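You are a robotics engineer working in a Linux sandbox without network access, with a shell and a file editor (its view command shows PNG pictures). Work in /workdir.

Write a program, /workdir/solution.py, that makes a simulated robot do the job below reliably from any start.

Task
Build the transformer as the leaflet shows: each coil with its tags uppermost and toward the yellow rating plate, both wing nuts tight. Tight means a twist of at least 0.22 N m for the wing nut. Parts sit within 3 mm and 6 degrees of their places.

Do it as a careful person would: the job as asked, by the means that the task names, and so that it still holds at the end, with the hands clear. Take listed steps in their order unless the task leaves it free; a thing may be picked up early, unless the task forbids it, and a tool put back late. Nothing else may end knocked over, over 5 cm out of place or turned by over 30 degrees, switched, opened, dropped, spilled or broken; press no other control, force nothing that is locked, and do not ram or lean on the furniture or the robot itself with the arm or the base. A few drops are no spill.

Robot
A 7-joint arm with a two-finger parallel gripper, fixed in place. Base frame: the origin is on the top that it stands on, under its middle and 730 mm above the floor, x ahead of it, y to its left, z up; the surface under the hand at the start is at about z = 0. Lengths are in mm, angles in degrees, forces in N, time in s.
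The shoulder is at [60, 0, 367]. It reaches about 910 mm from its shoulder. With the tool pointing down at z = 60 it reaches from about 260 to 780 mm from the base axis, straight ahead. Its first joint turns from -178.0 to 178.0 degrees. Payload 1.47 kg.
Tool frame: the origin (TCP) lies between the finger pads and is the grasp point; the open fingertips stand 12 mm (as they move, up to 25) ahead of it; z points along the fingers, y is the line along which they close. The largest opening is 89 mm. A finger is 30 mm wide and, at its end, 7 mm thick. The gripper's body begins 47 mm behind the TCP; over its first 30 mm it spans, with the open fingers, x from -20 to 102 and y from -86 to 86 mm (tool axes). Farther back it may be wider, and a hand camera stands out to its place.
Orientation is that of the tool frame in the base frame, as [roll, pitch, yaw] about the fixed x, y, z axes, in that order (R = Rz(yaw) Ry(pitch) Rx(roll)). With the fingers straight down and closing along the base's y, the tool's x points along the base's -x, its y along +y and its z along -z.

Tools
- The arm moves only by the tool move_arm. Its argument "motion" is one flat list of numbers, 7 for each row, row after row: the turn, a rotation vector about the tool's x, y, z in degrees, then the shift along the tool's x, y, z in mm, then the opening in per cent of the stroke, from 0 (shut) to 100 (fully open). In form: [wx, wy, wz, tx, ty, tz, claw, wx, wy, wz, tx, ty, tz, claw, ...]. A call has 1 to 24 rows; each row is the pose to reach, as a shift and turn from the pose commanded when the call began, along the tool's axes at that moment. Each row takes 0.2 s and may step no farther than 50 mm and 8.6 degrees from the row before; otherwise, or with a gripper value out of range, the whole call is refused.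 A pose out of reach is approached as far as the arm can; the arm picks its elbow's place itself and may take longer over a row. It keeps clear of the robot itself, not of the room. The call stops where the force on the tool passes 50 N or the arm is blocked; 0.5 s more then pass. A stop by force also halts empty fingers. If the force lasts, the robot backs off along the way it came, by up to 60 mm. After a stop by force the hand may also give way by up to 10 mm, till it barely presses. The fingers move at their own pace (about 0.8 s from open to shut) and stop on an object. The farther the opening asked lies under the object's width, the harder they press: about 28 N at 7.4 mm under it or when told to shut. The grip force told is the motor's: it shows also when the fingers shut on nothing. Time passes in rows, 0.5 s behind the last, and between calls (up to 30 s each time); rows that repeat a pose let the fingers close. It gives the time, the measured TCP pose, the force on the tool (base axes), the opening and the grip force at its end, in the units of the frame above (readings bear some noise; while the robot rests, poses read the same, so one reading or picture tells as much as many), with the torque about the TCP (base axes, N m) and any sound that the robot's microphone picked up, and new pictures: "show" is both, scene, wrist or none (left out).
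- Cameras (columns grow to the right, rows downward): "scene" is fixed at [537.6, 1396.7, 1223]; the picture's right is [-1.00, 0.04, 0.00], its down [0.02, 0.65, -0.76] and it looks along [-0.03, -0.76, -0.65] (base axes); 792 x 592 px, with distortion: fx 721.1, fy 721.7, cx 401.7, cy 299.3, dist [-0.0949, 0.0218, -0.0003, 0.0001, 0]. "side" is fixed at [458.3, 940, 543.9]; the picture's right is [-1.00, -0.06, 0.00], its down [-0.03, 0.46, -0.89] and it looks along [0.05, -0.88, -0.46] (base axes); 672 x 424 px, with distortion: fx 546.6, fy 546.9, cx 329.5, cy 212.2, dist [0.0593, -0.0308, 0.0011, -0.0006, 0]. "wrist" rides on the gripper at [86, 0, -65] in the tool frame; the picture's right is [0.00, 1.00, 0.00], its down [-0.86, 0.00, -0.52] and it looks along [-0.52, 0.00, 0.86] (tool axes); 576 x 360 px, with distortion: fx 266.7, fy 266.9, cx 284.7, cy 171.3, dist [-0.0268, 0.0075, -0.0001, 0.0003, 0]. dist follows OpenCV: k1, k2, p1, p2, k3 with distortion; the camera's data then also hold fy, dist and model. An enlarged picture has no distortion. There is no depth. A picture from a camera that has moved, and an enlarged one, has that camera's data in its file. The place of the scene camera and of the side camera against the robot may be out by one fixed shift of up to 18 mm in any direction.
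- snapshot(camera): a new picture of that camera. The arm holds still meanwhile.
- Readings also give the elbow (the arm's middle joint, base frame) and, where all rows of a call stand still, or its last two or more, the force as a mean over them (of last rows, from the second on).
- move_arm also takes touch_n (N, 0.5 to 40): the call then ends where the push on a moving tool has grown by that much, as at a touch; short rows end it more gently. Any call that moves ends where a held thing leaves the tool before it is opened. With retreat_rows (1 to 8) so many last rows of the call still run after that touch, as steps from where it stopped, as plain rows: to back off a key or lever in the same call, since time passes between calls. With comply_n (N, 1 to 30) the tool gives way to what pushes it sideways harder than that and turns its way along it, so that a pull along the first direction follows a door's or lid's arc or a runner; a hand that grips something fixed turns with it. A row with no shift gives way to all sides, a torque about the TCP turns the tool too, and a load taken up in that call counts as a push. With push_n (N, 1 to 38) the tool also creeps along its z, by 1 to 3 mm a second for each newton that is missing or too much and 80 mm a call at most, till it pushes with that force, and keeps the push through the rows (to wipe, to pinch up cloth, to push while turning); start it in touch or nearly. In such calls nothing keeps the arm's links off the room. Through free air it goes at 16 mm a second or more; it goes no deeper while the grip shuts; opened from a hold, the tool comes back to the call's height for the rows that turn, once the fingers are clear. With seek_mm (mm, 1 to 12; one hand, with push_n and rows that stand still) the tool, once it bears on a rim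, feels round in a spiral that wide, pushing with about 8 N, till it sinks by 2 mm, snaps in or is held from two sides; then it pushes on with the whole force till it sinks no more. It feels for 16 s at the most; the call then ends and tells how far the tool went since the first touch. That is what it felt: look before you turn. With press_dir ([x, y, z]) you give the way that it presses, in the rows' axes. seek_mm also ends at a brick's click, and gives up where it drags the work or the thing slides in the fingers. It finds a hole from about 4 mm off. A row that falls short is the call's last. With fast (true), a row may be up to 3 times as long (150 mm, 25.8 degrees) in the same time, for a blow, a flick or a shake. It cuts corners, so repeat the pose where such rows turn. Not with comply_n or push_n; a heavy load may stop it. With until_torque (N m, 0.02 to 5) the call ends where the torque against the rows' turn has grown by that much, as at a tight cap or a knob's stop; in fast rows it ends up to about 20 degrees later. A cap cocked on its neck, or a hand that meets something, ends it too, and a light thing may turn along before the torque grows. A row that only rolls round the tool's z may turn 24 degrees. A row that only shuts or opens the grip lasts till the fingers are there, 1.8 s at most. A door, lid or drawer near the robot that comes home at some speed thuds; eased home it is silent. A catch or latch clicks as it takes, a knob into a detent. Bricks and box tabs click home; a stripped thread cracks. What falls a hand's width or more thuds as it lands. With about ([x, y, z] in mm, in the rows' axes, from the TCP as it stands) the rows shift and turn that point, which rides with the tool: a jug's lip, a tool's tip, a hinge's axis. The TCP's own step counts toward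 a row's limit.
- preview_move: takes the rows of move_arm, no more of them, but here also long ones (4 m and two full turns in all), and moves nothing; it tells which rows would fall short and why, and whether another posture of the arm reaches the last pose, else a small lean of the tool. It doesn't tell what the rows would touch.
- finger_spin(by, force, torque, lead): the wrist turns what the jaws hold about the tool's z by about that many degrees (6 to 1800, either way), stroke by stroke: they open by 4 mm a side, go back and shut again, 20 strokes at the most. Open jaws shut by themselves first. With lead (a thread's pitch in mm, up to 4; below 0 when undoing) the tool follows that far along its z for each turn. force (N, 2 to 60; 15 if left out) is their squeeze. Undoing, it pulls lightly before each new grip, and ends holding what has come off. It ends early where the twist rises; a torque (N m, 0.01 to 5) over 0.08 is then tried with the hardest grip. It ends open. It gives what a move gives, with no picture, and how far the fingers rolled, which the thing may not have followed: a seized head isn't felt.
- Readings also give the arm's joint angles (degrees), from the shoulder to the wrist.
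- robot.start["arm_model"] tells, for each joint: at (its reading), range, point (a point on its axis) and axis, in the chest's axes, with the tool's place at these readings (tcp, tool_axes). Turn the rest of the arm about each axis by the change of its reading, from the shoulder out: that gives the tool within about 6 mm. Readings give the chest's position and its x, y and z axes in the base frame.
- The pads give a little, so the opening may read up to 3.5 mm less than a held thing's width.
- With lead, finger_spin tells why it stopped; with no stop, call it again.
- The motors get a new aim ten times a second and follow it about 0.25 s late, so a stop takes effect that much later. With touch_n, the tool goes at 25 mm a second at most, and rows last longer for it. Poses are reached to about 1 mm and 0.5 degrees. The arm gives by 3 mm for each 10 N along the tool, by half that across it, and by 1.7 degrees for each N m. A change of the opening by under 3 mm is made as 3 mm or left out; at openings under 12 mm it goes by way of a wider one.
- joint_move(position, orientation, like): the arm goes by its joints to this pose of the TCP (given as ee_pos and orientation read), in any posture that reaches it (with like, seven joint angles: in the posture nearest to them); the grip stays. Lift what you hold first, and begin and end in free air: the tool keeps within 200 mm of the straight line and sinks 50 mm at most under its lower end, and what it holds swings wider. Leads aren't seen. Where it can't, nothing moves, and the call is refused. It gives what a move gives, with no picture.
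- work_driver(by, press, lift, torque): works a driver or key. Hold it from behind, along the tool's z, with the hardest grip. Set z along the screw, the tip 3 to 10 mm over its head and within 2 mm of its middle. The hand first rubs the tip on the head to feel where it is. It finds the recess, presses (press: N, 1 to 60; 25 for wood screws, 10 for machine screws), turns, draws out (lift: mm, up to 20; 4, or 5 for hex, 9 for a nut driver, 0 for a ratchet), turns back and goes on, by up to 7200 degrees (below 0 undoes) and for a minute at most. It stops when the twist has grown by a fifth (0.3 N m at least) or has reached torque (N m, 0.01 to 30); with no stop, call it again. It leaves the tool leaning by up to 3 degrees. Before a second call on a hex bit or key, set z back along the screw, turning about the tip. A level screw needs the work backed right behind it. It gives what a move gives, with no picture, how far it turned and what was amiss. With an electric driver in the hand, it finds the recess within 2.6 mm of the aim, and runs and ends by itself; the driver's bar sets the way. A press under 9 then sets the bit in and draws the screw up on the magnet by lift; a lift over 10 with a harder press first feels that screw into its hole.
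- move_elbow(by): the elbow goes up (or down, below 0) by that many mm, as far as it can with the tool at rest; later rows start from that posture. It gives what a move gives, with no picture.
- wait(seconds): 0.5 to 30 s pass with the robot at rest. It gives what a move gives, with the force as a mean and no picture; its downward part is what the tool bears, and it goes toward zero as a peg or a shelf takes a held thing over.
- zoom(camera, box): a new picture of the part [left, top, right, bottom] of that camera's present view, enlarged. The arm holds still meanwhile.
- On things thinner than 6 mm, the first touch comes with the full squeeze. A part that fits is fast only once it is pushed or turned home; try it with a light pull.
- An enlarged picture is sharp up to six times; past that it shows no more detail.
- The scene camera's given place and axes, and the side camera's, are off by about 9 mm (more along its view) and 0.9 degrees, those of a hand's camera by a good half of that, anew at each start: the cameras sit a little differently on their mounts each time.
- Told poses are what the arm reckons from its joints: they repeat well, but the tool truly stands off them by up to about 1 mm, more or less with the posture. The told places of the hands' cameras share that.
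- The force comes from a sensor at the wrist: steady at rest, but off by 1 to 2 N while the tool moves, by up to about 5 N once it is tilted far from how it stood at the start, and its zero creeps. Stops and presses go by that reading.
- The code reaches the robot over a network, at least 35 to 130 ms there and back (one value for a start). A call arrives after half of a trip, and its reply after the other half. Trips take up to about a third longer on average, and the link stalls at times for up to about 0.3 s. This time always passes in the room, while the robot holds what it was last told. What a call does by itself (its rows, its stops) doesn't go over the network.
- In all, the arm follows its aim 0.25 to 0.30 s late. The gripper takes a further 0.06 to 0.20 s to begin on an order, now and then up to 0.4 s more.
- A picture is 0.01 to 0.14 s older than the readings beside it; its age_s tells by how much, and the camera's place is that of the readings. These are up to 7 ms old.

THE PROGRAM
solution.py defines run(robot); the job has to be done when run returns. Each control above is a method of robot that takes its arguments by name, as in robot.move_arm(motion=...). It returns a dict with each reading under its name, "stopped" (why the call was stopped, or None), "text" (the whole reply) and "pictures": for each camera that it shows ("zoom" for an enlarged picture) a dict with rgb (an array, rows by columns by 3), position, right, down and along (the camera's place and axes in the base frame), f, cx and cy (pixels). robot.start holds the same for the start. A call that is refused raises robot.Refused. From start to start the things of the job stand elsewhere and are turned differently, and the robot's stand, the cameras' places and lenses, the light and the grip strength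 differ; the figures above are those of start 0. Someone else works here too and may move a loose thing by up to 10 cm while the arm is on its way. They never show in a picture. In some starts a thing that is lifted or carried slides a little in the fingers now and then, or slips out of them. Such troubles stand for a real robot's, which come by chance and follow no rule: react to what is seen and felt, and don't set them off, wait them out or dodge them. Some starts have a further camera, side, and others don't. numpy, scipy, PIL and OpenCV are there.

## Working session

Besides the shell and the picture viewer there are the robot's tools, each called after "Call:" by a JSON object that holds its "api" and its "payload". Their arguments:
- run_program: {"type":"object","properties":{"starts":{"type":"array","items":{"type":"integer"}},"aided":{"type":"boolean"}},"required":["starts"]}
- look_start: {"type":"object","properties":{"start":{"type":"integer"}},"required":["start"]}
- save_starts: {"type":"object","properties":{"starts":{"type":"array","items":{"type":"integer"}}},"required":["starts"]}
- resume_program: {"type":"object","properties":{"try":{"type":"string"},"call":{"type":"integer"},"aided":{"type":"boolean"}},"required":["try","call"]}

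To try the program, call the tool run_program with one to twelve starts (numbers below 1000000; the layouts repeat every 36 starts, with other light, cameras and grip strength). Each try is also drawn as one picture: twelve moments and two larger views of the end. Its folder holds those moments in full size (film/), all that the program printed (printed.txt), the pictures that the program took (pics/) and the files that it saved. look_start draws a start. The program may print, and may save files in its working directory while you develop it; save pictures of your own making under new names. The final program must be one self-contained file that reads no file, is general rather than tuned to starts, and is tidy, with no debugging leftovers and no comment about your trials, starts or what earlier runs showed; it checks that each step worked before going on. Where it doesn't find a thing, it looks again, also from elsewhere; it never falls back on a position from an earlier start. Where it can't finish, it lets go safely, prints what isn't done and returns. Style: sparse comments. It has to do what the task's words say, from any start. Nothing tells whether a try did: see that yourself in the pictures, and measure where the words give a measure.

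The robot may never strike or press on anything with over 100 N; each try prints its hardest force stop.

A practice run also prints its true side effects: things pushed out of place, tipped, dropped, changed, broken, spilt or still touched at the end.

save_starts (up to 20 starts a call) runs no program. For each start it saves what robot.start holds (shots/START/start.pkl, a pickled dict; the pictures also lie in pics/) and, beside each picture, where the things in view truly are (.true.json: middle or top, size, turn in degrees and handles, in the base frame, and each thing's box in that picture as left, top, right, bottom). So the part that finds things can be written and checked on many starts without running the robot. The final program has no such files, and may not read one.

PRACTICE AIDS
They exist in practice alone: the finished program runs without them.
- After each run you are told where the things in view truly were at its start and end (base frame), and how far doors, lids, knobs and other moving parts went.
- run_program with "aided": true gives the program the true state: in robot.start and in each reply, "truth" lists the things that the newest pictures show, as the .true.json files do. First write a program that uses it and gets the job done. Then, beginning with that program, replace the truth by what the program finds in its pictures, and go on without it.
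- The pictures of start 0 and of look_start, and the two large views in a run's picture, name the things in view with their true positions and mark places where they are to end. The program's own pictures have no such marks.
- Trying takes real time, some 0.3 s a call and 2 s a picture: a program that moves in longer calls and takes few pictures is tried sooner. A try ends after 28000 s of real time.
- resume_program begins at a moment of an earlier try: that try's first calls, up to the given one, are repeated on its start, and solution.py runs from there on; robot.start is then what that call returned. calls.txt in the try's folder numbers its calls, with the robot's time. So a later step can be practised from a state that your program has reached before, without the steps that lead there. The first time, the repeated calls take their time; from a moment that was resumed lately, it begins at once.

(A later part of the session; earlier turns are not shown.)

```bash
cd /workdir; sed -n 150,500p tab.txt | cut -c1-110 | sed 's/\.0//g'
```

```text
   transformer core [350, -280, 70] r=448 [160, 110, 141] -180 0 [0, 141] 
   transformer leaflet [358, -560, 133] r=664 [420, 193, 265] 180 0 [0, 265] 
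   wing nut [-76, -274, 8] r=284 [38, 15, 21] 81 90 [0, 15] 
   wing nut [517, -405, 8] r=656 [38, 15, 21] -81 91 [-5, 21] 
   yellow coil [185, -340, 24] r=387 [50, 61, 30] -180 0 [9, 39] 
   yellow coil [619, -325, 24] r=699 [50, 61, 30] -79 0 [9, 39] 
   yoke board [100, -285, 10] r=302 [260, 220, 20] -180 0 [0, 20] 
== start 13 [434.9, -244.2, 273.3] ['scene', 'wrist', 'side'] 15
   clamp strap [218, -259, 20] r=338 [112, 30, 5] -42 0 [17, 22] 
   green coil [289, -201, 21] r=352 [50, 61, 24] -132 0 [9, 33] 
   green coil [733, 157, 19] r=749 [50, 61, 24] 179 11 [0, 38] 
   laminated yoke [818, 258, 12] r=857 [97, 25, 24] 126 0 [0, 24] 
   transformer core [445, 50, 70] r=447 [160, 110, 141] -135 0 [0, 141] 
   transformer leaflet [645, -142, 133] r=660 [420, 193, 265] -134 0 [0, 265] 
   wing nut [386, -183, 8] r=427 [38, 15, 21] -102 82 [-7, 24] 
   wing nut [671, 274, 17] r=724 [38, 15, 21] -10 90 [9, 24] 
   yellow coil [318, -118, 24] r=339 [50, 61, 30] 142 0 [9, 39] 
   yellow coil [591, 150, 24] r=609 [50, 61, 30] -133 0 [9, 39] 
   yoke board [245, -169, 10] r=297 [260, 220, 20] -132 0 [0, 20] 
== start 14 [441.4, -149, 338.5] ['scene', 'wrist', 'side'] 16
   clamp strap [136, -340, 20] r=366 [112, 30, 5] -44 0 [17, 22] 
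   coil board [538, 117, 10] r=550 [260, 220, 20] -139 0 [0, 20] 
   green coil [245, -327, 21] r=408 [50, 61, 24] -26 0 [9, 33] 
   green coil [633, 104, 21] r=641 [50, 61, 24] 48 0 [9, 33] 
   laminated yoke [682, 192, 18] r=708 [97, 25, 24] -157 7 [0, 36] 
   transformer core [339, -57, 70] r=343 [160, 110, 141] -135 0 [0, 141] 
   transformer leaflet [595, -212, 133] r=631 [420, 193, 265] -133 0 [0, 265] 
   wing nut [35, -355, 8] r=356 [38, 15, 21] 128 90 [0, 15] 
   wing nut [529, 201, 17] r=565 [38, 15, 21] -27 90 [9, 24] 
   yellow coil [252, -217, 24] r=332 [50, 61, 30] 65 0 [9, 39] 
   yellow coil [556, 27, 24] r=556 [50, 61, 30] -117 0 [9, 39] 
   yoke board [166, -251, 10] r=300 [260, 220, 20] -134 0 [0, 20] 
== start 15 [511.7, 2.7, 315.2] ['scene', 'wrist', 'side'] 15
   clamp strap [170, -219, 20] r=277 [112, 30, 5] -45 0 [17, 22] 
   coil board [564, 225, 10] r=607 [260, 220, 20] -136 0 [0, 20] 
   green coil [342, -176, 17] r=384 [50, 61, 24] 128 11 [0, 34] 
   green coil [419, 263, 18] r=494 [50, 61, 24] -173 11 [-2, 37] 
   laminated yoke [562, 408, 12] r=694 [97, 25, 24] -164 0 [0, 24] 
   transformer core [375, 50, 70] r=378 [160, 110, 141] -135 0 [0, 141] 
   transformer leaflet [587, -134, 133] r=602 [420, 193, 265] -135 0 [0, 265] 
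   wing nut [118, -267, 8] r=291 [38, 15, 21] -4 90 [0, 15] 
   wing nut [612, 357, 17] r=708 [38, 15, 21] -157 90 [9, 24] 
   yellow coil [292, -109, 24] r=311 [50, 61, 30] 136 0 [9, 39] 
   yellow coil [647, 304, 24] r=714 [50, 61, 30] -28 0 [9, 39] 
== start 16 [252.2, -338.5, 317.4] ['scene', 'wrist', 'side'] 15
   clamp strap [15, -325, 20] r=325 [112, 30, 5] -90 0 [17, 22] 
   green coil [-74, -382, 12] r=389 [50, 61, 24] -14 0 [0, 24] 
   green coil [629, -421, 18] r=756 [50, 61, 24] -40 12 [-2, 38] 
   laminated yoke [520, -389, 21] r=649 [97, 25, 24] -164 0 [9, 33] 
   transformer core [350, -280, 70] r=448 [160, 110, 141] -180 0 [0, 141] 
   transformer leaflet [320, -564, 133] r=648 [420, 193, 265] -180 0 [0, 265] 
   wing nut [98, -370, 17] r=382 [38, 15, 21] -142 90 [9, 24] 
   wing nut [742, -173, 8] r=761 [38, 15, 21] 152 90 [0, 15] 
   yellow coil [185, -412, 21] r=451 [50, 61, 30] -65 11 [-1, 43] 
   yellow coil [642, -176, 22] r=665 [50, 61, 30] 0 14 [0, 44] 
   yoke board [100, -285, 10] r=302 [260, 220, 20] -180 0 [0, 20] 
== start 17 [368.6, 336.9, 264.2] ['scene', 'wrist', 'side'] 16
   clamp strap [303, -82, 20] r=313 [112, 30, 5] 1 0 [17, 22] 
   coil board [285, 500, 10] r=575 [260, 220, 20] -90 0 [0, 20] 
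   green coil [182, 628, 20] r=653 [50, 61, 24] 73 12 [0, 40] 
   green coil [374, -9, 21] r=374 [50, 61, 24] 84 0 [9, 33] 
   laminated yoke [296, 680, 12] r=741 [97, 25, 24] 35 0 [0, 24] 
   transformer core [280, 250, 70] r=375 [160, 110, 141] -90 0 [0, 141] 
   transformer leaflet [540, 343, 133] r=639 [420, 193, 265] -95 0 [0, 265] 
   wing nut [163, 526, 7] r=550 [38, 15, 21] -96 90 [-5, 20] 
   wing nut [297, -142, 7] r=329 [38, 15, 21] 16 117 [-5, 18] 
   yellow coil [279, 587, 24] r=649 [50, 61, 30] 88 0 [9, 39] 
   yellow coil [343, 83, 24] r=352 [50, 61, 30] -54 0 [9, 39] 
   yoke board [261, 2, 10] r=261 [260, 220, 20] -89 0 [0, 20] 
== start 18 [193.6, -368.4, 326.6] ['scene', 'wrist', 'side'] 15
   clamp strap [15, -325, 20] r=325 [112, 30, 5] -90 0 [17, 22] 
   green coil [105, -340, 21] r=355 [50, 61, 24] 180 0 [9, 33] 
   green coil [709, -234, 21] r=746 [50, 61, 24] 149 0 [9, 33] 
   laminated yoke [674, -398, 21] r=782 [97, 25, 24] -102 10 [0, 41] 
   transformer core [350, -280, 70] r=448 [160, 110, 141] 180 0 [0, 141] 
   transformer leaflet [364, -561, 133] r=668 [420, 193, 265] 176 0 [0, 265] 
   wing nut [-60, -311, 8] r=316 [38, 15, 21] -142 90 [0, 15] 
   wing nut [733, -311, 10] r=796 [38, 15, 21] -91 73 [0, 21] 
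   yellow coil [185, -340, 24] r=387 [50, 61, 30] 180 0 [9, 39] 
   yellow coil [526, -398, 24] r=659 [50, 61, 30] 178 17 [0, 48] 
   yoke board [100, -285, 10] r=302 [260, 220, 20] 180 0 [0, 20] 
== start 19 [429, 142.5, 358.8] ['scene', 'wrist', 'side'] 15
   clamp strap [170, -219, 20] r=277 [112, 30, 5] -45 0 [17, 22] 
   coil board [569, 225, 10] r=611 [260, 220, 20] -138 0 [0, 20] 
   green coil [82, -273, 12] r=285 [50, 61, 24] -41 0 [0, 24] 
   green coil [620, 277, 21] r=679 [50, 61, 24] 13 0 [9, 33] 
   laminated yoke [743, 239, 19] r=780 [97, 25, 24] 157 13 [0, 38] 
   transformer core [375, 50, 70] r=378 [160, 110, 141] -135 0 [0, 141] 
   transformer leaflet [575, -161, 133] r=597 [420, 193, 265] -136 0 [0, 265] 
   wing nut [267, -166, 17] r=314 [38, 15, 21] 25 90 [9, 24] 
   wing nut [546, 341, 16] r=643 [38, 15, 21] 66 117 [4, 27] 
   yellow coil [300, -109, 24] r=319 [50, 61, 30] -135 0 [9, 39] 
   yellow coil [576, 92, 24] r=583 [50, 61, 30] 91 0 [9, 39] 
== start 20 [278.1, -395.9, 324.9] ['scene', 'wrist', 'side'] 14
   clamp strap [134, -325, 20] r=351 [112, 30, 5] -45 0 [17, 22] 
   green coil [1, -313, 12] r=313 [50, 61, 24] 115 0 [0, 24] 
   green coil [615, 35, 19] r=615 [50, 61, 24] 64 15 [-3, 41] 
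   laminated yoke [652, 177, 21] r=675 [97, 25, 24] 47 0 [9, 33] 
   transformer leaflet [489, -306, 133] r=576 [420, 193, 265] -132 0 [0, 265] 
   wing nut [258, -311, 8] r=404 [38, 15, 21] -93 85 [-7, 23] 
   wing nut [451, 178, 17] r=484 [38, 15, 21] 45 90 [9, 24] 
   yellow coil [265, -215, 24] r=341 [50, 61, 30] -135 0 [9, 39] 
   yellow coil [686, 106, 24] r=694 [50, 61, 30] -42 0 [9, 39] 
   yoke board [166, -237, 10] r=289 [260, 220, 20] -135 0 [0, 20] 
== start 21 [491.3, -209.6, 262.1] ['scene', 'wrist', 'side'] 15
   clamp strap [186, -239, 20] r=302 [112, 30, 5] -45 0 [17, 22] 
   green coil [259, -185, 21] r=318 [50, 61, 24] -135 0 [9, 33] 
   green coil [654, 85, 20] r=659 [50, 61, 24] -127 13 [0, 39] 
   laminated yoke [746, 254, 12] r=788 [97, 25, 24] 153 0 [0, 24] 
   transformer core [410, 14, 70] r=410 [160, 110, 141] -135 0 [0, 141] 
   transformer leaflet [568, -220, 133] r=609 [420, 193, 265] -133 0 [0, 265] 
   wing nut [199, -321, 8] r=377 [38, 15, 21] 117 84 [-7, 23] 
   wing nut [538, 323, 7] r=627 [38, 15, 21] -123 117 [-5, 18] 
   yellow coil [316, -128, 24] r=340 [50, 61, 30] -135 0 [9, 39] 
   yellow coil [646, 382, 15] r=750 [50, 61, 30] 23 0 [0, 30] 
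   yoke board [217, -150, 10] r=263 [260, 220, 20] -135 0 [0, 20] 
== start 22 [457.7, 275.2, 326.9] ['scene', 'wrist', 'side'] 14
   clamp strap [240, -219, 20] r=324 [112, 30, 5] -45 0 [17, 22] 
   coil board [626, 223, 10] r=664 [260, 220, 20] -135 0 [0, 20] 
   green coil [314, -166, 21] r=355 [50, 61, 24] -135 0 [9, 33] 
   green coil [781, 321, 12] r=844 [50, 61, 24] 139 0 [0, 24] 
   laminated yoke [668, 429, 12] r=793 [97, 25, 24] -45 0 [0, 24] 
   transformer core [445, 50, 70] r=447 [160, 110, 141] -135 0 [0, 141] 
   wing nut [196, -292, 8] r=351 [38, 15, 21] -105 90 [0, 15] 
   wing nut [554, 329, 8] r=644 [38, 15, 21] 61 90 [0, 15] 
   yellow coil [371, -109, 24] r=386 [50, 61, 30] -135 0 [9, 39] 
   yellow coil [766, 176, 20] r=785 [50, 61, 30] 105 10 [-1, 41] 
== start 23 [461, -37.9, 274.4] ['scene', 'wrist', 'side'] 16
   clamp strap [170, -290, 20] r=336 [112, 30, 5] -45 0 [17, 22] 
   coil board [555, 152, 10] r=575 [260, 220, 20] -135 0 [0, 20] 
   green coil [244, -236, 21] r=339 [50, 61, 24] -135 0 [9, 33] 
   green coil [641, 67, 19] r=644 [50, 61, 24] 27 15 [-3, 40] 
   laminated yoke [480, 227, 21] r=530 [97, 25, 24] 57 0 [9, 33] 
   transformer core [375, -21, 70] r=375 [160, 110, 141] -135 0 [0, 141] 
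   transformer leaflet [492, -299, 133] r=575 [420, 193, 265] -133 0 [0, 265] 
   wing nut [96, -332, 8] r=345 [38, 15, 21] 7 90 [0, 15] 
   wing nut [535, 65, 17] r=538 [38, 15, 21] 53 90 [9, 24] 
   yellow coil [300, -180, 24] r=349 [50, 61, 30] -135 0 [9, 39] 
   yellow coil [588, 348, 20] r=683 [50, 61, 30] 98 11 [0, 39] 
   yoke board [202, -201, 10] r=284 [260, 220, 20] -135 0 [0, 20] 
== start 24 [286.9, -319.1, 291.1] ['scene', 'wrist', 'side'] 15
   clamp strap [170, -290, 20] r=336 [112, 30, 5] -45 0 [17, 22] 
   green coil [244, -236, 21] r=339 [50, 61, 24] -135 0 [9, 33] 
   green coil [594, 123, 21] r=606 [50, 61, 24] 43 0 [9, 33] 
   laminated yoke [721, 143, 18] r=735 [97, 25, 24] -155 13 [0, 36] 
   transformer core [375, -21, 70] r=375 [160, 110, 141] -135 0 [0, 141] 
   transformer leaflet [562, -250, 133] r=615 [420, 193, 265] -134 0 [0, 265] 
   wing nut [99, -321, 8] r=335 [38, 15, 21] -51 90 [0, 15] 
   wing nut [646, 270, 8] r=700 [38, 15, 21] 147 90 [0, 15] 
   yellow coil [284, -165, 24] r=328 [50, 61, 30] 60 0 [9, 39] 
   yellow coil [413, 184, 21] r=452 [50, 61, 30] 155 13 [-1, 44] 
   yoke board [202, -201, 10] r=284 [260, 220, 20] -135 0 [0, 20] 
== start 25 [459.6, -55.5, 297.4] ['scene', 'wrist', 'side'] 16
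   clamp strap [131, -315, 20] r=341 [112, 30, 5] -45 0 [17, 22] 
   coil board [520, 117, 10] r=533 [260, 220, 20] -135 0 [0, 20] 
   green coil [262, -205, 21] r=332 [50, 61, 24] 111 0 [9, 33] 
   green coil [633, 248, 12] r=679 [50, 61, 24] -68 0 [0, 24] 
   laminated yoke [730, 152, 12] r=745 [97, 25, 24] -54 0 [0, 24] 
   transformer core [339, -57, 70] r=343 [160, 110, 141] -135 0 [0, 141] 
   transformer leaflet [550, -251, 133] r=604 [420, 193, 265] -137 0 [0, 265] 
   wing nut [238, -327, 7] r=404 [38, 15, 21] 17 117 [-5, 18] 
   wing nut [377, 143, 8] r=403 [38, 15, 21] 135 86 [-6, 22] 
   yellow coil [57, -371, 15] r=375 [50, 61, 30] -131 0 [0, 30] 
   yellow coil [596, 30, 23] r=596 [50, 61, 30] -135 16 [0, 46] 
   yoke board [163, -227, 10] r=279 [260, 220, 20] -135 0 [0, 20] 
== start 26 [481.3, -212.8, 334.9] ['scene', 'wrist', 'side'] 15
   clamp strap [100, -368, 20] r=381 [112, 30, 5] -45 0 [17, 22] 
   coil board [484, 81, 10] r=490 [260, 220, 20] -135 0 [0, 20] 
   green coil [223, -366, 18] r=428 [50, 61, 24] 114 12 [-1, 37] 
   green coil [617, 38, 18] r=618 [50, 61, 24] 94 12 [-1, 38] 
   laminated yoke [400, 181, 12] r=439 [97, 25, 24] 47 0 [0, 24] 
   transformer core [304, -92, 70] r=317 [160, 110, 141] -135 0 [0, 141] 
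   transformer leaflet [519, -289, 133] r=594 [420, 193, 265] -136 0 [0, 265] 
   wing nut [55, -434, 8] r=437 [38, 15, 21] -65 90 [0, 15] 
   wing nut [484, 265, 8] r=551 [38, 15, 21] 15 90 [0, 15] 
   yellow coil [230, -258, 24] r=345 [50, 61, 30] -135 0 [9, 39] 
   yellow coil [500, -51, 24] r=502 [50, 61, 30] 143 0 [9, 39] 
== start 27 [405, -188.7, 291] ['scene', 'wrist', 'side'] 15
   clamp strap [240, -219, 20] r=324 [112, 30, 5] -45 0 [17, 22] 
   green coil [314, -166, 21] r=355 [50, 61, 24] -135 0 [9, 33] 
   green coil [792, 207, 17] r=818 [50, 61, 24] 74 11 [-2, 37] 
   laminated yoke [627, 188, 21] r=654 [97, 25, 24] -139 0 [9, 33] 
   transformer core [445, 50, 70] r=447 [160, 110, 141] -135 0 [0, 141] 
   transformer leaflet [642, -128, 133] r=654 [420, 193, 265] -133 0 [0, 265] 
   wing nut [195, -264, 8] r=328 [38, 15, 21] 146 90 [0, 15] 
   wing nut [553, 324, 7] r=640 [38, 15, 21] 90 88 [-6, 21] 
   yellow coil [371, -109, 24] r=386 [50, 61, 30] -135 0 [9, 39] 
   yellow coil [608, 378, 21] r=715 [50, 61, 30] 133 15 [0, 43] 
   yoke board [272, -131, 10] r=301 [260, 220, 20] -135 0 [0, 20] 
== start 28 [468.1, -36.1, 353.9] ['scene', 'wrist', 'side'] 15
   clamp strap [325, -485, 20] r=583 [112, 30, 5] 0 0 [17, 22] 
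   coil board [285, 100, 10] r=302 [260, 220, 20] -90 0 [0, 20] 
   green coil [265, 240, 19] r=357 [50, 61, 24] 34 11 [0, 39] 
   green coil [339, -395, 21] r=520 [50, 61, 24] -90 0 [9, 33] 
   laminated yoke [378, 273, 17] r=466 [97, 25, 24] 100 6 [0, 34] 
   transformer core [280, -150, 70] r=317 [160, 110, 141] -90 0 [0, 141] 
   transformer leaflet [546, -233, 133] r=593 [420, 193, 265] -89 0 [0, 265] 
   wing nut [171, 154, 10] r=230 [38, 15, 21] 98 75 [-1, 21] 
   wing nut [296, -572, 8] r=644 [38, 15, 21] -81 90 [0, 15] 
   yellow coil [339, -315, 24] r=462 [50, 61, 30] -90 0 [9, 39] 
   yellow coil [340, 15, 24] r=340 [50, 61, 30] -90 0 [9, 39] 
== start 29 [419.3, -196, 338.1] ['scene', 'wrist', 'side'] 15
   clamp strap [101, -294, 20] r=310 [112, 30, 5] -45 0 [17, 22] 
   green coil [210, -304, 19] r=369 [50, 61, 24] 171 10 [0, 37] 
   green coil [561, 102, 21] r=570 [50, 61, 24] -30 0 [9, 33] 
   laminated yoke [690, 182, 12] r=713 [97, 25, 24] 99 0 [0, 24] 
   transformer core [304, -21, 70] r=304 [160, 110, 141] -135 0 [0, 141] 
   transformer leaflet [508, -183, 133] r=539 [420, 193, 265] -137 0 [0, 265] 
   wing nut [55, -336, 7] r=340 [38, 15, 21] 44 90 [-5, 20] 
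   wing nut [482, 35, 17] r=483 [38, 15, 21] 77 90 [9, 24] 
   yellow coil [230, -183, 24] r=293 [50, 61, 30] -135 0 [9, 39] 
   yellow coil [572, 291, 20] r=641 [50, 61, 30] -164 9 [-1, 40] 
   yoke board [132, -206, 10] r=244 [260, 220, 20] -135 0 [0, 20] 
== start 30 [462.1, -31.8, 339.9] ['scene', 'wrist', 'side'] 15
   clamp strap [99, -290, 20] r=306 [112, 30, 5] -45 0 [17, 22] 
   coil board [484, 152, 10] r=507 [260, 220, 20] -135 0 [0, 20] 
   green coil [35, -352, 12] r=353 [50, 61, 24] 94 0 [0, 24] 
   green coil [577, 98, 21] r=585 [50, 61, 24] 13 0 [9, 33] 
   laminated yoke [550, 331, 17] r=641 [97, 25, 24] 40 6 [0, 34] 
   transformer core [304, -21, 70] r=304 [160, 110, 141] -135 0 [0, 141] 
   transformer leaflet [546, -168, 133] r=571 [420, 193, 265] -139 0 [0, 265] 
   wing nut [25, -216, 20] r=217 [38, 15, 21] -135 0 [9, 30] 
   wing nut [452, 114, 16] r=466 [38, 15, 21] 45 90 [4, 29] 
   yellow coil [229, -180, 24] r=291 [50, 61, 30] -135 0 [9, 39] 
   yellow coil [617, 259, 15] r=669 [50, 61, 30] -9 0 [0, 30] 
== start 31 [453, -96.4, 277.5] ['scene', 'wrist', 'side'] 16
   clamp strap [170, -219, 20] r=277 [112, 30, 5] -45 0 [17, 22] 
   coil board [555, 223, 10] r=598 [260, 220, 20] -135 0 [0, 20] 
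   green coil [159, -321, 12] r=358 [50, 61, 24] -35 0 [0, 24] 
   green coil [597, 221, 21] r=636 [50, 61, 24] -112 0 [9, 33] 
   laminated yoke [689, 305, 13] r=753 [97, 25, 24] -47 90 [0, 25] 
   transformer core [375, 50, 70] r=378 [160, 110, 141] -135 0 [0, 141] 
   transformer leaflet [629, -104, 133] r=637 [420, 193, 265] -138 0 [0, 265] 
   wing nut [95, -145, 20] r=173 [38, 15, 21] -135 0 [9, 30] 
   wing nut [454, 305, 8] r=546 [38, 15, 21] 20 90 [0, 15] 
   yellow coil [341, -160, 22] r=376 [50, 61, 30] 141 16 [0, 44] 
   yellow coil [533, 354, 24] r=639 [50, 61, 30] 128 0 [9, 39] 
   yoke board [202, -131, 10] r=240 [260, 220, 20] -135 0 [0, 20] 
== start 32 [428.6, 318.4, 304.4] ['scene', 'wrist', 'side'] 15
   clamp strap [325, -135, 20] r=351 [112, 30, 5] 0 0 [17, 22] 
   coil board [285, 450, 10] r=532 [260, 220, 20] -90 0 [0, 20] 
   green coil [339, -45, 21] r=341 [50, 61, 24] -90 0 [9, 33] 
   green coil [462, 573, 12] r=736 [50, 61, 24] 118 0 [0, 24] 
   laminated yoke [270, 618, 12] r=674 [97, 25, 24] 148 0 [0, 24] 
   transformer core [280, 200, 70] r=344 [160, 110, 141] -90 0 [0, 141] 
   transformer leaflet [537, 262, 133] r=597 [420, 193, 265] -85 0 [0, 265] 
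   wing nut [176, 595, 8] r=620 [38, 15, 21] 177 90 [0, 15] 
   wing nut [337, -209, 8] r=396 [38, 15, 21] 75 90 [0, 15] 
   yellow coil [339, 453, 24] r=565 [50, 61, 30] -24 0 [9, 39] 
   yellow coil [340, 35, 24] r=341 [50, 61, 30] -90 0 [9, 39] 
== start 33 [334.8, 260.2, 265.1] ['scene', 'wrist', 'side'] 14
   clamp strap [170, -290, 20] r=336 [112, 30, 5] -45 0 [17, 22] 
   coil board [555, 152, 10] r=575 [260, 220, 20] -135 0 [0, 20] 
   green coil [277, -259, 21] r=379 [50, 61, 24] 122 0 [9, 33] 
   green coil [642, 314, 12] r=714 [50, 61, 24] 97 0 [0, 24] 
   laminated yoke [688, 223, 19] r=723 [97, 25, 24] 23 8 [0, 38] 
   transformer core [375, -21, 70] r=375 [160, 110, 141] -135 0 [0, 141] 
   wing nut [160, -373, 8] r=405 [38, 15, 21] -26 90 [0, 15] 
   wing nut [667, 88, 8] r=672 [38, 15, 21] 92 90 [0, 15] 
   yellow coil [300, -180, 24] r=349 [50, 61, 30] -135 0 [9, 39] 
   yellow coil [463, 244, 20] r=523 [50, 61, 30] 138 12 [0, 40] 
== start 34 [312.4, -284.6, 318.9] ['scene', 'wrist', 'side'] 15
   clamp strap [205, -255, 20] r=327 [112, 30, 5] -45 0 [17, 22] 
   green coil [279, -201, 21] r=343 [50, 61, 24] -135 0 [9, 33] 
   green coil [591, 367, 18] r=695 [50, 61, 24] 67 10 [0, 37] 
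   laminated yoke [707, 191, 21] r=732 [97, 25, 24] 156 0 [9, 33] 
   transformer core [410, 14, 70] r=410 [160, 110, 141] -135 0 [0, 141] 
   transformer leaflet [552, -250, 133] r=605 [420, 193, 265] -139 0 [0, 265] 
   wing nut [138, -300, 8] r=330 [38, 15, 21] -33 90 [0, 15] 
   wing nut [601, 252, 17] r=651 [38, 15, 21] 58 90 [9, 24] 
   yellow coil [382, -189, 23] r=426 [50, 61, 30] -171 12 [0, 45] 
   yellow coil [582, 68, 24] r=585 [50, 61, 30] -48 0 [9, 39] 
   yoke board [237, -166, 10] r=289 [260, 220, 20] -135 0 [0, 20] 
== start 35 [451.6, -103.2, 308.1] ['scene', 'wrist', 'side'] 14
   clamp strap [8, -308, 20] r=308 [112, 30, 5] -93 0 [17, 22] 
   coil board [600, -285, 10] r=664 [260, 220, 20] 180 0 [0, 20] 
   green coil [97, -328, 21] r=342 [50, 61, 24] 177 0 [9, 33] 
   green coil [751, -194, 18] r=775 [50, 61, 24] -109 9 [0, 35] 
   laminated yoke [760, -376, 18] r=847 [97, 25, 24] 168 7 [0, 35] 
   transformer core [350, -280, 70] r=448 [160, 110, 141] 180 0 [0, 141] 
   wing nut [-46, -386, 7] r=388 [38, 15, 21] 63 89 [-6, 20] 
   wing nut [746, -302, 8] r=804 [38, 15, 21] 147 90 [0, 15] 
   yellow coil [174, -381, 24] r=418 [50, 61, 30] 31 0 [9, 39] 
   yellow coil [515, -340, 24] r=617 [50, 61, 30] 180 0 [9, 39] 
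```

```bash
cd /workdir; cat > solution.py <<'E'
import numpy as np, cv2
def run(robot):
    print([m for m in dir(robot) if not m.startswith('_')])
    for cam,box in [('side',[200,55,410,250]),('side',[200,80,310,160]),('side',[280,60,390,150]),('side',[230,140,340,230]),('side',[300,130,410,220]),('side',[300,170,420,280]),('side',[110,240,350,390]),('side',[370,165,530,260])]:
        r=robot.zoom(camera=cam,box=box)
        p=r['pictures']['zoom']
        print(r['text'],{k:(v if k!='rgb' else v.shape) for k,v in p.items()})
    r=robot.zoom(camera='wrist',box=[0,0,320,360])
    r=robot.zoom(camera='wrist',box=[280,0,440,160])
    p=r['pictures']['zoom']
    print(r['text'],{k:(v if k!='rgb' else v.shape) for k,v in p.items()})
    print(robot.start.get('truth'))
E
```

```text
(no output)
```

Call:
{"api": "run_program", "payload": {"starts": [0], "aided": true}}

```text
start 0: the program ran to its end; ended at 1 s after 10 calls; force stops 0; side effects: none; picture: runs/004_start0/film.png
truly, at the start (base frame, mm): fibre collar middle [534.0, 195.0, 19.0], turned -135.0 degrees; fibre collar middle [590.0, 251.0, 19.0], turned -135.0 degrees; yellow coil middle [685.0, 393.0, 19.0], turned -172.0 degrees; green coil middle [617.0, 178.0, 21.0], turned -144.0 degrees; fibre collar middle [277.0, -23.0, 19.0], turned -133.0 degrees; fibre collar middle [222.0, -81.0, 19.0], turned -133.0 degrees; yellow coil middle [377.0, -113.0, 24.0], turned -167.0 degrees; green coil middle [295.0, -150.0, 21.0], turned -133.0 degrees; laminated yoke middle [735.0, 151.0, 16.0], turned 48.0 degrees; clamp strap middle [222.0, -205.0, 20.0], turned -43.0 degrees; wing nut middle [787.0, 295.0, 8.0], turned 141.0 degrees; wing nut middle [193.0, -265.0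, 11.0], turned -160.0 degrees; transformer core middle [445.0, 50.0, 70.0], turned -135.0 degrees; transformer leaflet middle [565.0, -187.0, 133.0], turned -132.0 degrees; yoke board middle [252.0, -116.0, 10.0], turned -133.0 degrees; coil board middle [626.0, 223.0, 10.0], turned -135.0 degrees
truly, at the end (base frame, mm): fibre collar middle [534.0, 195.0, 19.0], turned -135.0 degrees; fibre collar middle [590.0, 251.0, 19.0], turned -135.0 degrees; yellow coil middle [685.0, 393.0, 19.0], turned -172.0 degrees; green coil middle [617.0, 178.0, 21.0], turned -144.0 degrees; fibre collar middle [277.0, -23.0, 19.0], turned -133.0 degrees; fibre collar middle [222.0, -81.0, 19.0], turned -133.0 degrees; yellow coil middle [377.0, -113.0, 24.0], turned -167.0 degrees; green coil middle [295.0, -150.0, 21.0], turned -133.0 degrees; laminated yoke middle [735.0, 151.0, 16.0], turned 48.0 degrees; clamp strap middle [222.0, -205.0, 20.0], turned -43.0 degrees; wing nut middle [787.0, 295.0, 8.0], turned 141.0 degrees; wing nut middle [193.0, -265.0, 11.0], turned -160.0 degrees; transformer core middle [445.0, 50.0, 70.0], turned -135.0 degrees; transformer leaflet middle [565.0, -187.0, 133.0], turned -132.0 degrees; yoke board middle [252.0, -116.0, 10.0], turned -133.0 degrees; coil board middle [626.0, 223.0, 10.0], turned -135.0 degrees
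n {'position': array([374.4, -33.3, 341. ]), 'right': array([5.0e-04, 1.0e+00, 1.3e-03]), 'down': array([ 0.8544, -0.0012,  0.5197]), 'along': array([ 5.197e-01,  8.000e-04, -8.544e-01]), 'f': 588.0, 'cx': 119.3, 'cy': 383.2, 'age_s': 0.046, 'rgb': (358, 576, 3)}
[{'name': 'fibre collar', 'centre': [534.0, 195.0, 19.0], 'size': [48.0, 48.0, 6.0], 'yaw': -135.0, 'tilt': 0, 'foot_top_z': [16.0, 22.0]}, {'name': 'fibre collar', 'centre': [590.0, 251.0, 19.0], 'size': [48.0, 48.0, 6.0], 'yaw': -135.0, 'tilt': 0, 'foot_top_z': [16.0, 22.0]}, {'name': 'yellow coil', 'centre': [685.0, 393.0, 19.0], 'size': [50.0, 61.0, 30.0], 'yaw': -172.0, 'tilt': 8, 'foot_top_z': [-1.0, 40.0]}, {'name': 'green coil', 'centre': [617.0, 178.0, 21.0], 'size': [50.0, 61.0, 24.0], 'yaw': -144.0, 'tilt': 0, 'foot_top_z': [9.0, 33.0]}, {'name': 'fibre collar', 'centre': [277.0, -23.0, 19.0], 'size': [48.0, 48.0, 6.0], 'yaw': -133.0, 'tilt': 0, 'foot_top_z': [16.0, 22.0]}, {'name': 'fibre collar', 'centre': [222.0, -81.0, 19.0], 'size': [48.0, 48.0, 6.0], 'yaw': -133.0, 'tilt': 0, 'foot_top_z': [16.0, 22.0]}, {'name': 'yellow coil', 'centre': [377.0, -113.0, 24.0], 'size': [50.0, 61.0, 30.0], 'yaw': -167.0, 'tilt': 0, 'foot_top_z': [9.0, 39.0]}, {'name': 'green coil', 'centre': [295.0, -150.0, 21.0], 'size': [50.0, 61.0, 24.0], 'yaw': -133.0, 'tilt': 0, 'foot_top_z': [9.0, 33.0]}, {'name': 'laminated yoke', 'centre': [735.0, 151.0, 16.0], 'size': [97.0, 25.0, 24.0], 'yaw': 48.0, 'tilt': 21, 'foot_top_z': [0.0, 31.0]}, {'name': 'clamp strap', 'centre': [222.0, -205.0, 20.0], 'size': [112.0, 30.0, 5.0], 'yaw': -43.0, 'tilt': 0, 'foot_top_z': [17.0, 22.0]}, {'name': 'wing nut', 'centre': [787.0, 295.0, 8.0], 'size': [38.0, 15.0, 21.0], 'yaw': 141.0, 'tilt': 90, 'foot_top_z': [0.0, 15.0]}, {'name': 'wing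 nut', 'centre': [193.0, -265.0, 11.0], 'size': [38.0, 15.0, 21.0], 'yaw': -160.0, 'tilt': 0, 'foot_top_z': [0.0, 21.0]}, {'name': 'transformer core', 'centre': [445.0, 50.0, 70.0], 'size': [160.0, 110.0, 141.0], 'yaw': -135.0, 'tilt': 0, 'foot_top_z': [0.0, 141.0]}, {'name': 'transformer leaflet', 'centre': [565.0, -187.0, 133.0], 'size': [420.0, 193.0, 265.0], 'yaw': -132.0, 'tilt': 0, 'foot_top_z': [0.0, 265.0]}, {'name': 'yoke board', 'centre': [252.0, -116.0, 10.0], 'size': [260.0, 220.0, 20.0], 'yaw': -133.0, 'tilt': 0, 'foot_top_z': [0.0, 20.0]}, {'name': 'coil board', 'centre': [626.0, 223.0, 10.0], 'size': [260.0, 220.0, 20.0], 'yaw': -135.0, 'tilt': 0, 'foot_top_z': [0.0, 20.0]}]
```

```bash
cd /workdir; ls runs/004_start0 runs/004_start0/*/; cat runs/004_start0/printed.txt | cut -c1-400 | head -30; cat runs/004_start0/calls.txt
```

```text
runs/004_start0:
calls.txt
film
film.png
pics
printed.txt
solution.py

runs/004_start0/film/:
00_0s.png
01_0s.png
02_0s.png
03_0s.png
04_0s.png
05_0s.png
06_1s.png
07_1s.png
08_1s.png
09_1s.png
10_1s.png
11_1s.png

runs/004_start0/pics/:
000_scene.json
000_scene.png
000_side.json
000_side.png
000_wrist.json
000_wrist.png
001_zoom.json
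001_zoom.png
002_zoom.json
002_zoom.png
003_zoom.json
003_zoom.png
004_zoom.json
004_zoom.png
005_zoom.json
005_zoom.png
006_zoom.json
006_zoom.png
007_zoom.json
007_zoom.png
008_zoom.json
008_zoom.png
009_zoom.json
009_zoom.png
010_zoom.json
010_zoom.png
['Refused', 'start']
2.17 times; it has an f, cx and cy of its own {'position': array([458.3, 940. , 543.9]), 'right': array([-0.9982, -0.0592,  0.    ]), 'down': array([-0.0275,  0.4637, -0.8856]), 'along': array([ 0.0524, -0.884 , -0.4645]), 'f': 1188.5, 'cx': 388.8, 'cy': 340.1, 'age_s': 0.055, 'rgb': (422, 672, 3)}
5.29 times; it has an f, cx and cy of its own {'position': array([458.3, 940. , 543.9]), 'right': array([-0.9982, -0.0592,  0.    ]), 'down': array([-0.0275,  0.4637, -0.8856]), 'along': array([ 0.0524, -0.884 , -0.4645]), 'f': 2894.0, 'cx': 728.8, 'cy': 697.7, 'age_s': 0.043, 'rgb': (422, 672, 3)}
4.72 times; it has an f, cx and cy of its own {'position': array([458.3, 940. , 543.9]), 'right': array([-0.9982, -0.0592,  0.    ]), 'down': array([-0.0275,  0.4637, -0.8856]), 'along': array([ 0.0524, -0.884 , -0.4645]), 'f': 2582.3, 'cx': 309.9, 'cy': 715.9, 'age_s': 0.086, 'rgb': (422, 672, 3)}
4.70 times; it has an f, cx and cy of its own {'position': array([458.3, 940. , 543.9]), 'right': array([-0.9982, -0.0592,  0.    ]), 'down': array([-0.0275,  0.4637, -0.8856]), 'along': array([ 0.0524, -0.884 , -0.4645]), 'f': 2568.4, 'cx': 544.5, 'cy': 338.6, 'age_s': 0.054, 'rgb': (422, 672, 3)}
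4.70 times; it has an f, cx and cy of its own {'position': array([458.3, 940. , 543.9]), 'right': array([-0.9982, -0.0592,  0.    ]), 'down': array([-0.0275,  0.4637, -0.8856]), 'along': array([ 0.0524, -0.884 , -0.4645]), 'f': 2570.7, 'cx': 216.1, 'cy': 385.7, 'age_s': 0.097, 'rgb': (422, 672, 3)}
3.85 times; it has an f, cx and cy of its own {'position': array([458.3, 940. , 543.9]), 'right': array([-0.9982, -0.0592,  0.    ]), 'down': array([-0.0275,  0.4637, -0.8856]), 'along': array([ 0.0524, -0.884 , -0.4645]), 'f': 2102.8, 'cx': 218.7, 'cy': 162.1, 'age_s': 0.074, 'rgb': (422, 672, 3)}
2.82 times; it has an f, cx and cy of its own {'position': array([458.3, 940. , 543.9]), 'right': array([-0.9982, -0.0592,  0.    ]), 'down': array([-0.0275,  0.4637, -0.8856]), 'along': array([ 0.0524, -0.884 , -0.4645]), 'f': 1544.1, 'cx': 614.1, 'cy': -76.9, 'age_s': 0.042, 'rgb': (422, 672, 3)}
4.24 times; it has an f, cx and cy of its own {'position': array([458.3, 940. , 543.9]), 'right': array([-0.9982, -0.0592,  0.    ]), 'down': array([-0.0275,  0.4637, -0.8856]), 'along': array([ 0.0524, -0.884 , -0.4645]), 'f': 2315.0, 'cx': -171.5, 'cy': 209.9, 'age_s': 0.085, 'rgb': (422, 672, 3)}
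2.20 times; it has an f, cx and cy of its own {'position': array([374.4, -33.3, 341. ]), 'right': array([5.0e-04, 1.0e+00, 1.3e-03]), 'down': array([ 0.8544, -0.0012,  0.5197]), 'along': array([ 5.197e-01,  8.000e-04, -8.544e-01]), 'f': 588.0, 'cx': 119.3, 'cy': 383.2, 'age_s': 0.046, 'rgb': (358, 576, 3)}
[{'name': 'fibre collar', 'centre': [534.0, 195.0, 19.0], 'size': [48.0, 48.0, 6.0], 'yaw': -135.0, 'tilt': 0, 'foot_top_z': [16.0, 22.0]}, {'name': 'fibre collar', 'centre': [590.0, 251.0, 19.0], 'size': [48.0, 48.0, 6.0], 'yaw': -135.0, 'tilt': 0, 'foot_top_z': [16.0, 22.0]}, {'name': 'yellow coil', 'centre': [685.0, 393.0, 19.0], 'size': [50.0, 61.0, 30.0], 'yaw': -172.0, 'tilt': 8, 'foot_top_z
1 0.1 s zoom
2 0.2 s zoom
3 0.3 s zoom
4 0.5 s zoom
5 0.6 s zoom
6 0.7 s zoom
7 0.8 s zoom
8 0.9 s zoom
9 1.0 s zoom
10 1.1 s zoom
```

```bash
cd /workdir; cat > mont.py <<'E'
import sys,cv2,numpy as np
def mont(files,out,cols=2,scale=1.0):
    ims=[cv2.imread(f) if isinstance(f,str) else f for f in files]
    ims=[cv2.resize(i,None,fx=scale,fy=scale,interpolation=cv2.INTER_CUBIC if scale>1 else cv2.INTER_AREA) for i in ims]
    h=max(i.shape[0] for i in ims); w=max(i.shape[1] for i in ims)
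    rows=(len(ims)+cols-1)//cols
    M=np.zeros((rows*h,cols*w,3),np.uint8)
    for k,i in enumerate(ims):
        M[(k//cols)*h:(k//cols)*h+i.shape[0],(k%cols)*w:(k%cols)*w+i.shape[1]]=i
    cv2.imwrite(out,M)
if __name__=='__main__':
    mont(sys.argv[4:],sys.argv[1],int(sys.argv[2]),float(sys.argv[3]))
E
mkdir -p v; P=runs/004_start0/pics; python3 mont.py v/a.png 2 1 $P/00[2-5]_zoom.png;  python3 mont.py v/b.png 2 1 $P/00[6-8]_zoom.png $P/010_zoom.png
```

```text
(no output)
```

View /workdir/v/a.png

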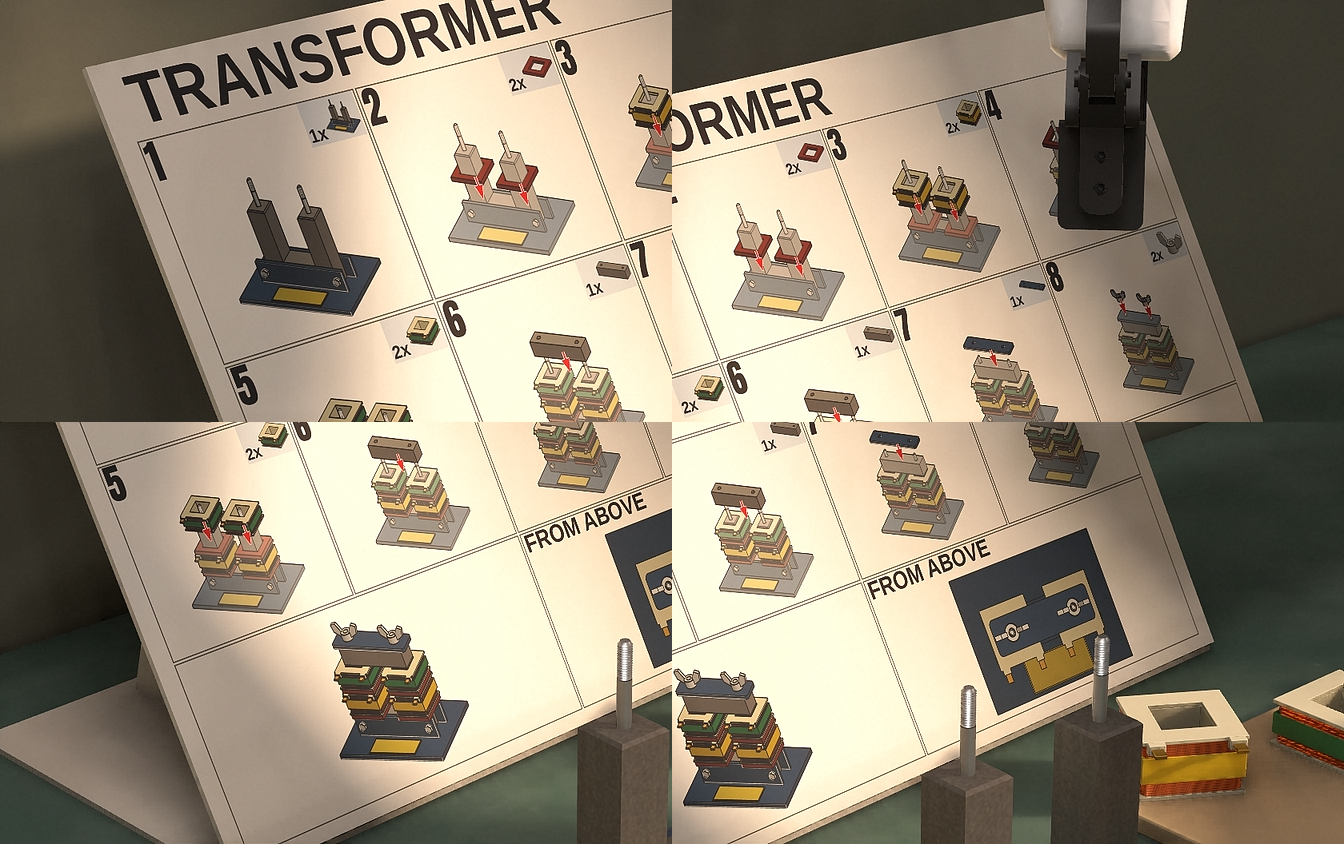

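View /workdir/v/b.png

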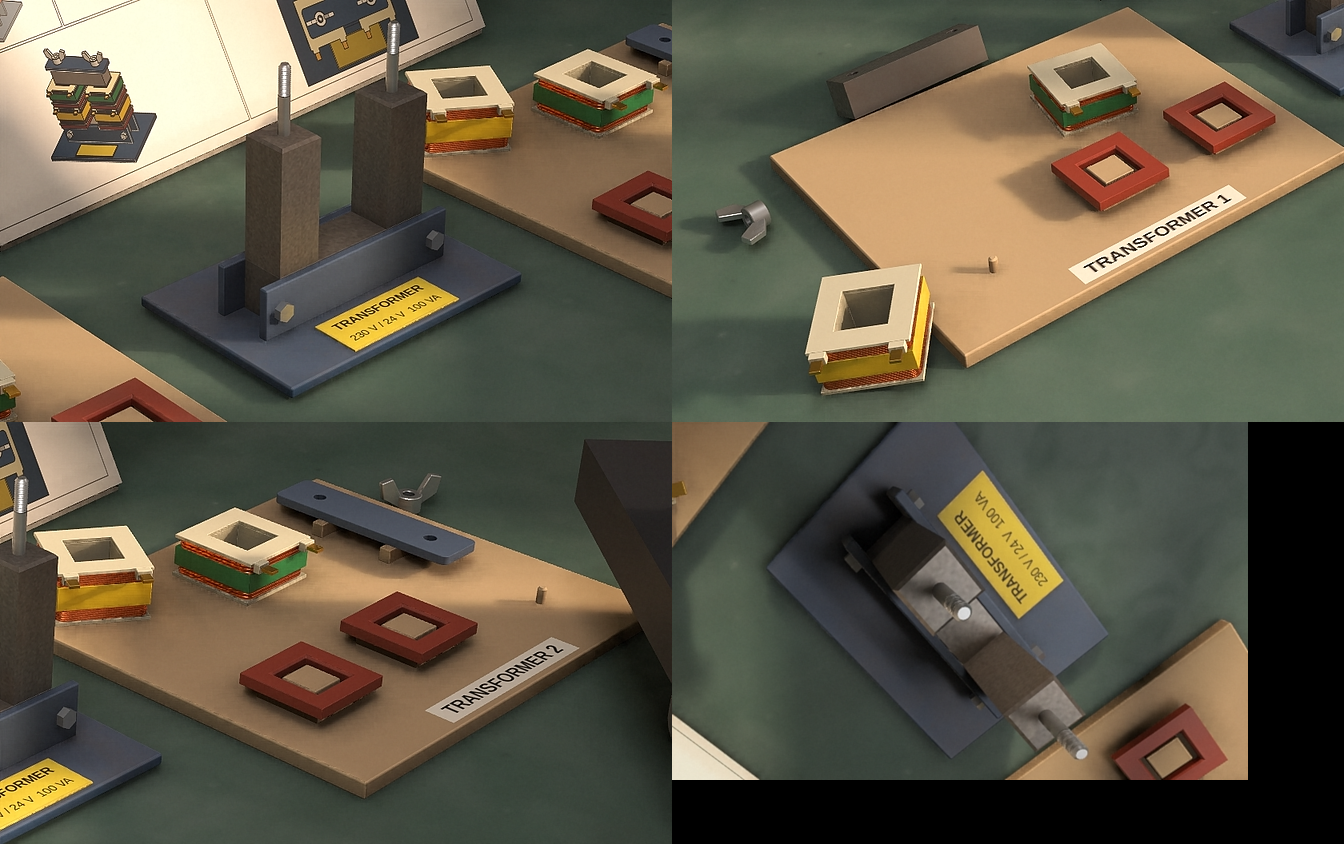

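```bash
cd /workdir; python3 mont.py v/a.png 3 0.62 shots/{2,3,12,17,18,28,30,31,35}/pics/000_scene.png; python3 mont.py v/b.png 3 0.75 shots/{2,3,12,17,18,28,30,31,35}/pics/000_side.png; for s in $(seq 0 35); do python3 -c "
import json
a=json.load(open('shots/$s/pics/000_scene.json'));b=json.load(open('shots/$s/pics/000_side.json'));w=json.load(open('shots/$s/pics/000_wrist.json'))
print($s,a['position'],a['f'],b['position'],w['f'],w['cx'],w['cy'],w['dist'][:2])"; done
```

```text
0 [537.6, 1396.7, 1223.0] 721.1 [458.3, 940.0, 543.9] 266.7 284.7 171.3 [-0.0268, 0.0075]
1 [-367.1, 1042.1, 989.9] 721.1 [-78.2, 1113.6, 358.7] 266.7 284.7 171.3 [-0.0268, 0.0075]
2 [-345.7, -356.6, 782.3] 660.9 [389.7, 777.7, 550.0] 266.7 284.7 171.3 [-0.0268, 0.0075]
3 [604.3, 639.8, 692.7] 564.2 [1197.8, 1163.2, 851.1] 266.7 284.7 171.3 [-0.0268, 0.0075]
4 [470.9, 687.3, 770.4] 606.6 [747.1, 1501.2, 748.9] 266.7 284.7 171.3 [-0.0268, 0.0075]
5 [418.7, 590.4, 856.2] 582.0 [650.1, 1099.9, 635.4] 266.7 284.7 171.3 [-0.0268, 0.0075]
6 [-207.5, -587.3, 649.8] 546.1 [929.6, 1093.0, 591.5] 266.7 284.7 171.3 [-0.0268, 0.0075]
7 [824.0, 958.5, 873.5] 721.1 [473.5, 891.9, 401.2] 266.7 284.7 171.3 [-0.0268, 0.0075]
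8 [671.8, 770.3, 695.0] 604.9 [683.1, 1626.1, 710.0] 266.7 284.7 171.3 [-0.0268, 0.0075]
9 [500.6, 630.4, 814.0] 550.6 [664.1, 1486.1, 836.7] 266.7 284.7 171.3 [-0.0268, 0.0075]
10 [507.1, 819.4, 708.8] 633.8 [956.5, 1511.5, 802.4] 266.7 284.7 171.3 [-0.0268, 0.0075]
11 [493.4, 552.1, 908.8] 577.7 [642.7, 862.7, 392.2] 266.7 284.7 171.3 [-0.0268, 0.0075]
12 [997.0, 74.7, 794.4] 519.6 [1802.2, 483.4, 673.7] 266.7 284.7 171.3 [-0.0268, 0.0075]
13 [798.9, 1111.9, 805.1] 721.1 [1073.6, 1990.2, 957.3] 266.7 284.7 171.3 [-0.0268, 0.0075]
14 [-260.6, -254.7, 855.5] 548.1 [658.3, 798.7, 424.1] 266.7 284.7 171.3 [-0.0268, 0.0075]
15 [536.0, 606.4, 928.5] 512.6 [742.2, 1199.8, 675.2] 266.7 284.7 171.3 [-0.0268, 0.0075]
16 [956.2, 190.4, 1216.5] 721.1 [1488.2, 105.7, 593.7] 266.7 284.7 171.3 [-0.0268, 0.0075]
17 [-102.3, 905.0, 784.0] 590.2 [-194.1, 1785.8, 771.2] 266.7 284.7 171.3 [-0.0268, 0.0075]
18 [1224.9, 105.7, 975.0] 721.1 [1020.4, 279.3, 408.6] 266.7 284.7 171.3 [-0.0268, 0.0075]
19 [451.7, 775.7, 753.8] 662.0 [-271.4, -559.5, 470.0] 266.7 284.7 171.3 [-0.0268, 0.0075]
20 [-328.1, -454.5, 688.7] 565.9 [628.6, 751.1, 499.7] 266.7 284.7 171.3 [-0.0268, 0.0075]
21 [380.1, 1004.5, 1024.6] 721.1 [353.6, 943.0, 400.9] 266.7 284.7 171.3 [-0.0268, 0.0075]
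22 [8.5, -478.1, 792.7] 499.9 [832.0, 1269.6, 436.2] 266.7 284.7 171.3 [-0.0268, 0.0075]
23 [363.9, 688.2, 811.1] 588.5 [797.3, 1149.6, 517.0] 266.7 284.7 171.3 [-0.0268, 0.0075]
24 [431.9, 746.1, 677.4] 673.7 [823.9, 1118.0, 445.4] 266.7 284.7 171.3 [-0.0268, 0.0075]
25 [610.1, 673.2, 710.7] 557.2 [-483.2, -447.5, 348.9] 266.7 284.7 171.3 [-0.0268, 0.0075]
26 [480.3, 513.1, 828.3] 529.8 [990.8, 1303.4, 709.3] 266.7 284.7 171.3 [-0.0268, 0.0075]
27 [582.2, 616.9, 866.8] 553.3 [666.1, 1224.7, 558.8] 266.7 284.7 171.3 [-0.0268, 0.0075]
28 [32.5, 367.5, 942.5] 541.8 [-6.4, -1010.2, 356.5] 266.7 284.7 171.3 [-0.0268, 0.0075]
29 [556.1, 692.4, 738.0] 572.4 [1023.9, 1433.0, 643.2] 266.7 284.7 171.3 [-0.0268, 0.0075]
30 [492.1, 637.7, 864.9] 589.3 [693.9, 1503.2, 877.6] 266.7 284.7 171.3 [-0.0268, 0.0075]
31 [493.8, 739.9, 805.8] 618.3 [604.2, 1262.6, 540.8] 266.7 284.7 171.3 [-0.0268, 0.0075]
32 [-107.5, 641.9, 913.0] 621.3 [-376.1, 1192.0, 681.8] 266.7 284.7 171.3 [-0.0268, 0.0075]
33 [636.8, 732.2, 757.6] 567.0 [422.7, 1274.2, 570.0] 266.7 284.7 171.3 [-0.0268, 0.0075]
34 [542.3, 997.8, 1033.5] 721.1 [531.4, 948.4, 377.5] 266.7 284.7 171.3 [-0.0268, 0.0075]
35 [1164.7, 14.8, 653.6] 610.4 [1664.5, 758.6, 721.7] 266.7 284.7 171.3 [-0.0268, 0.0075]
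```

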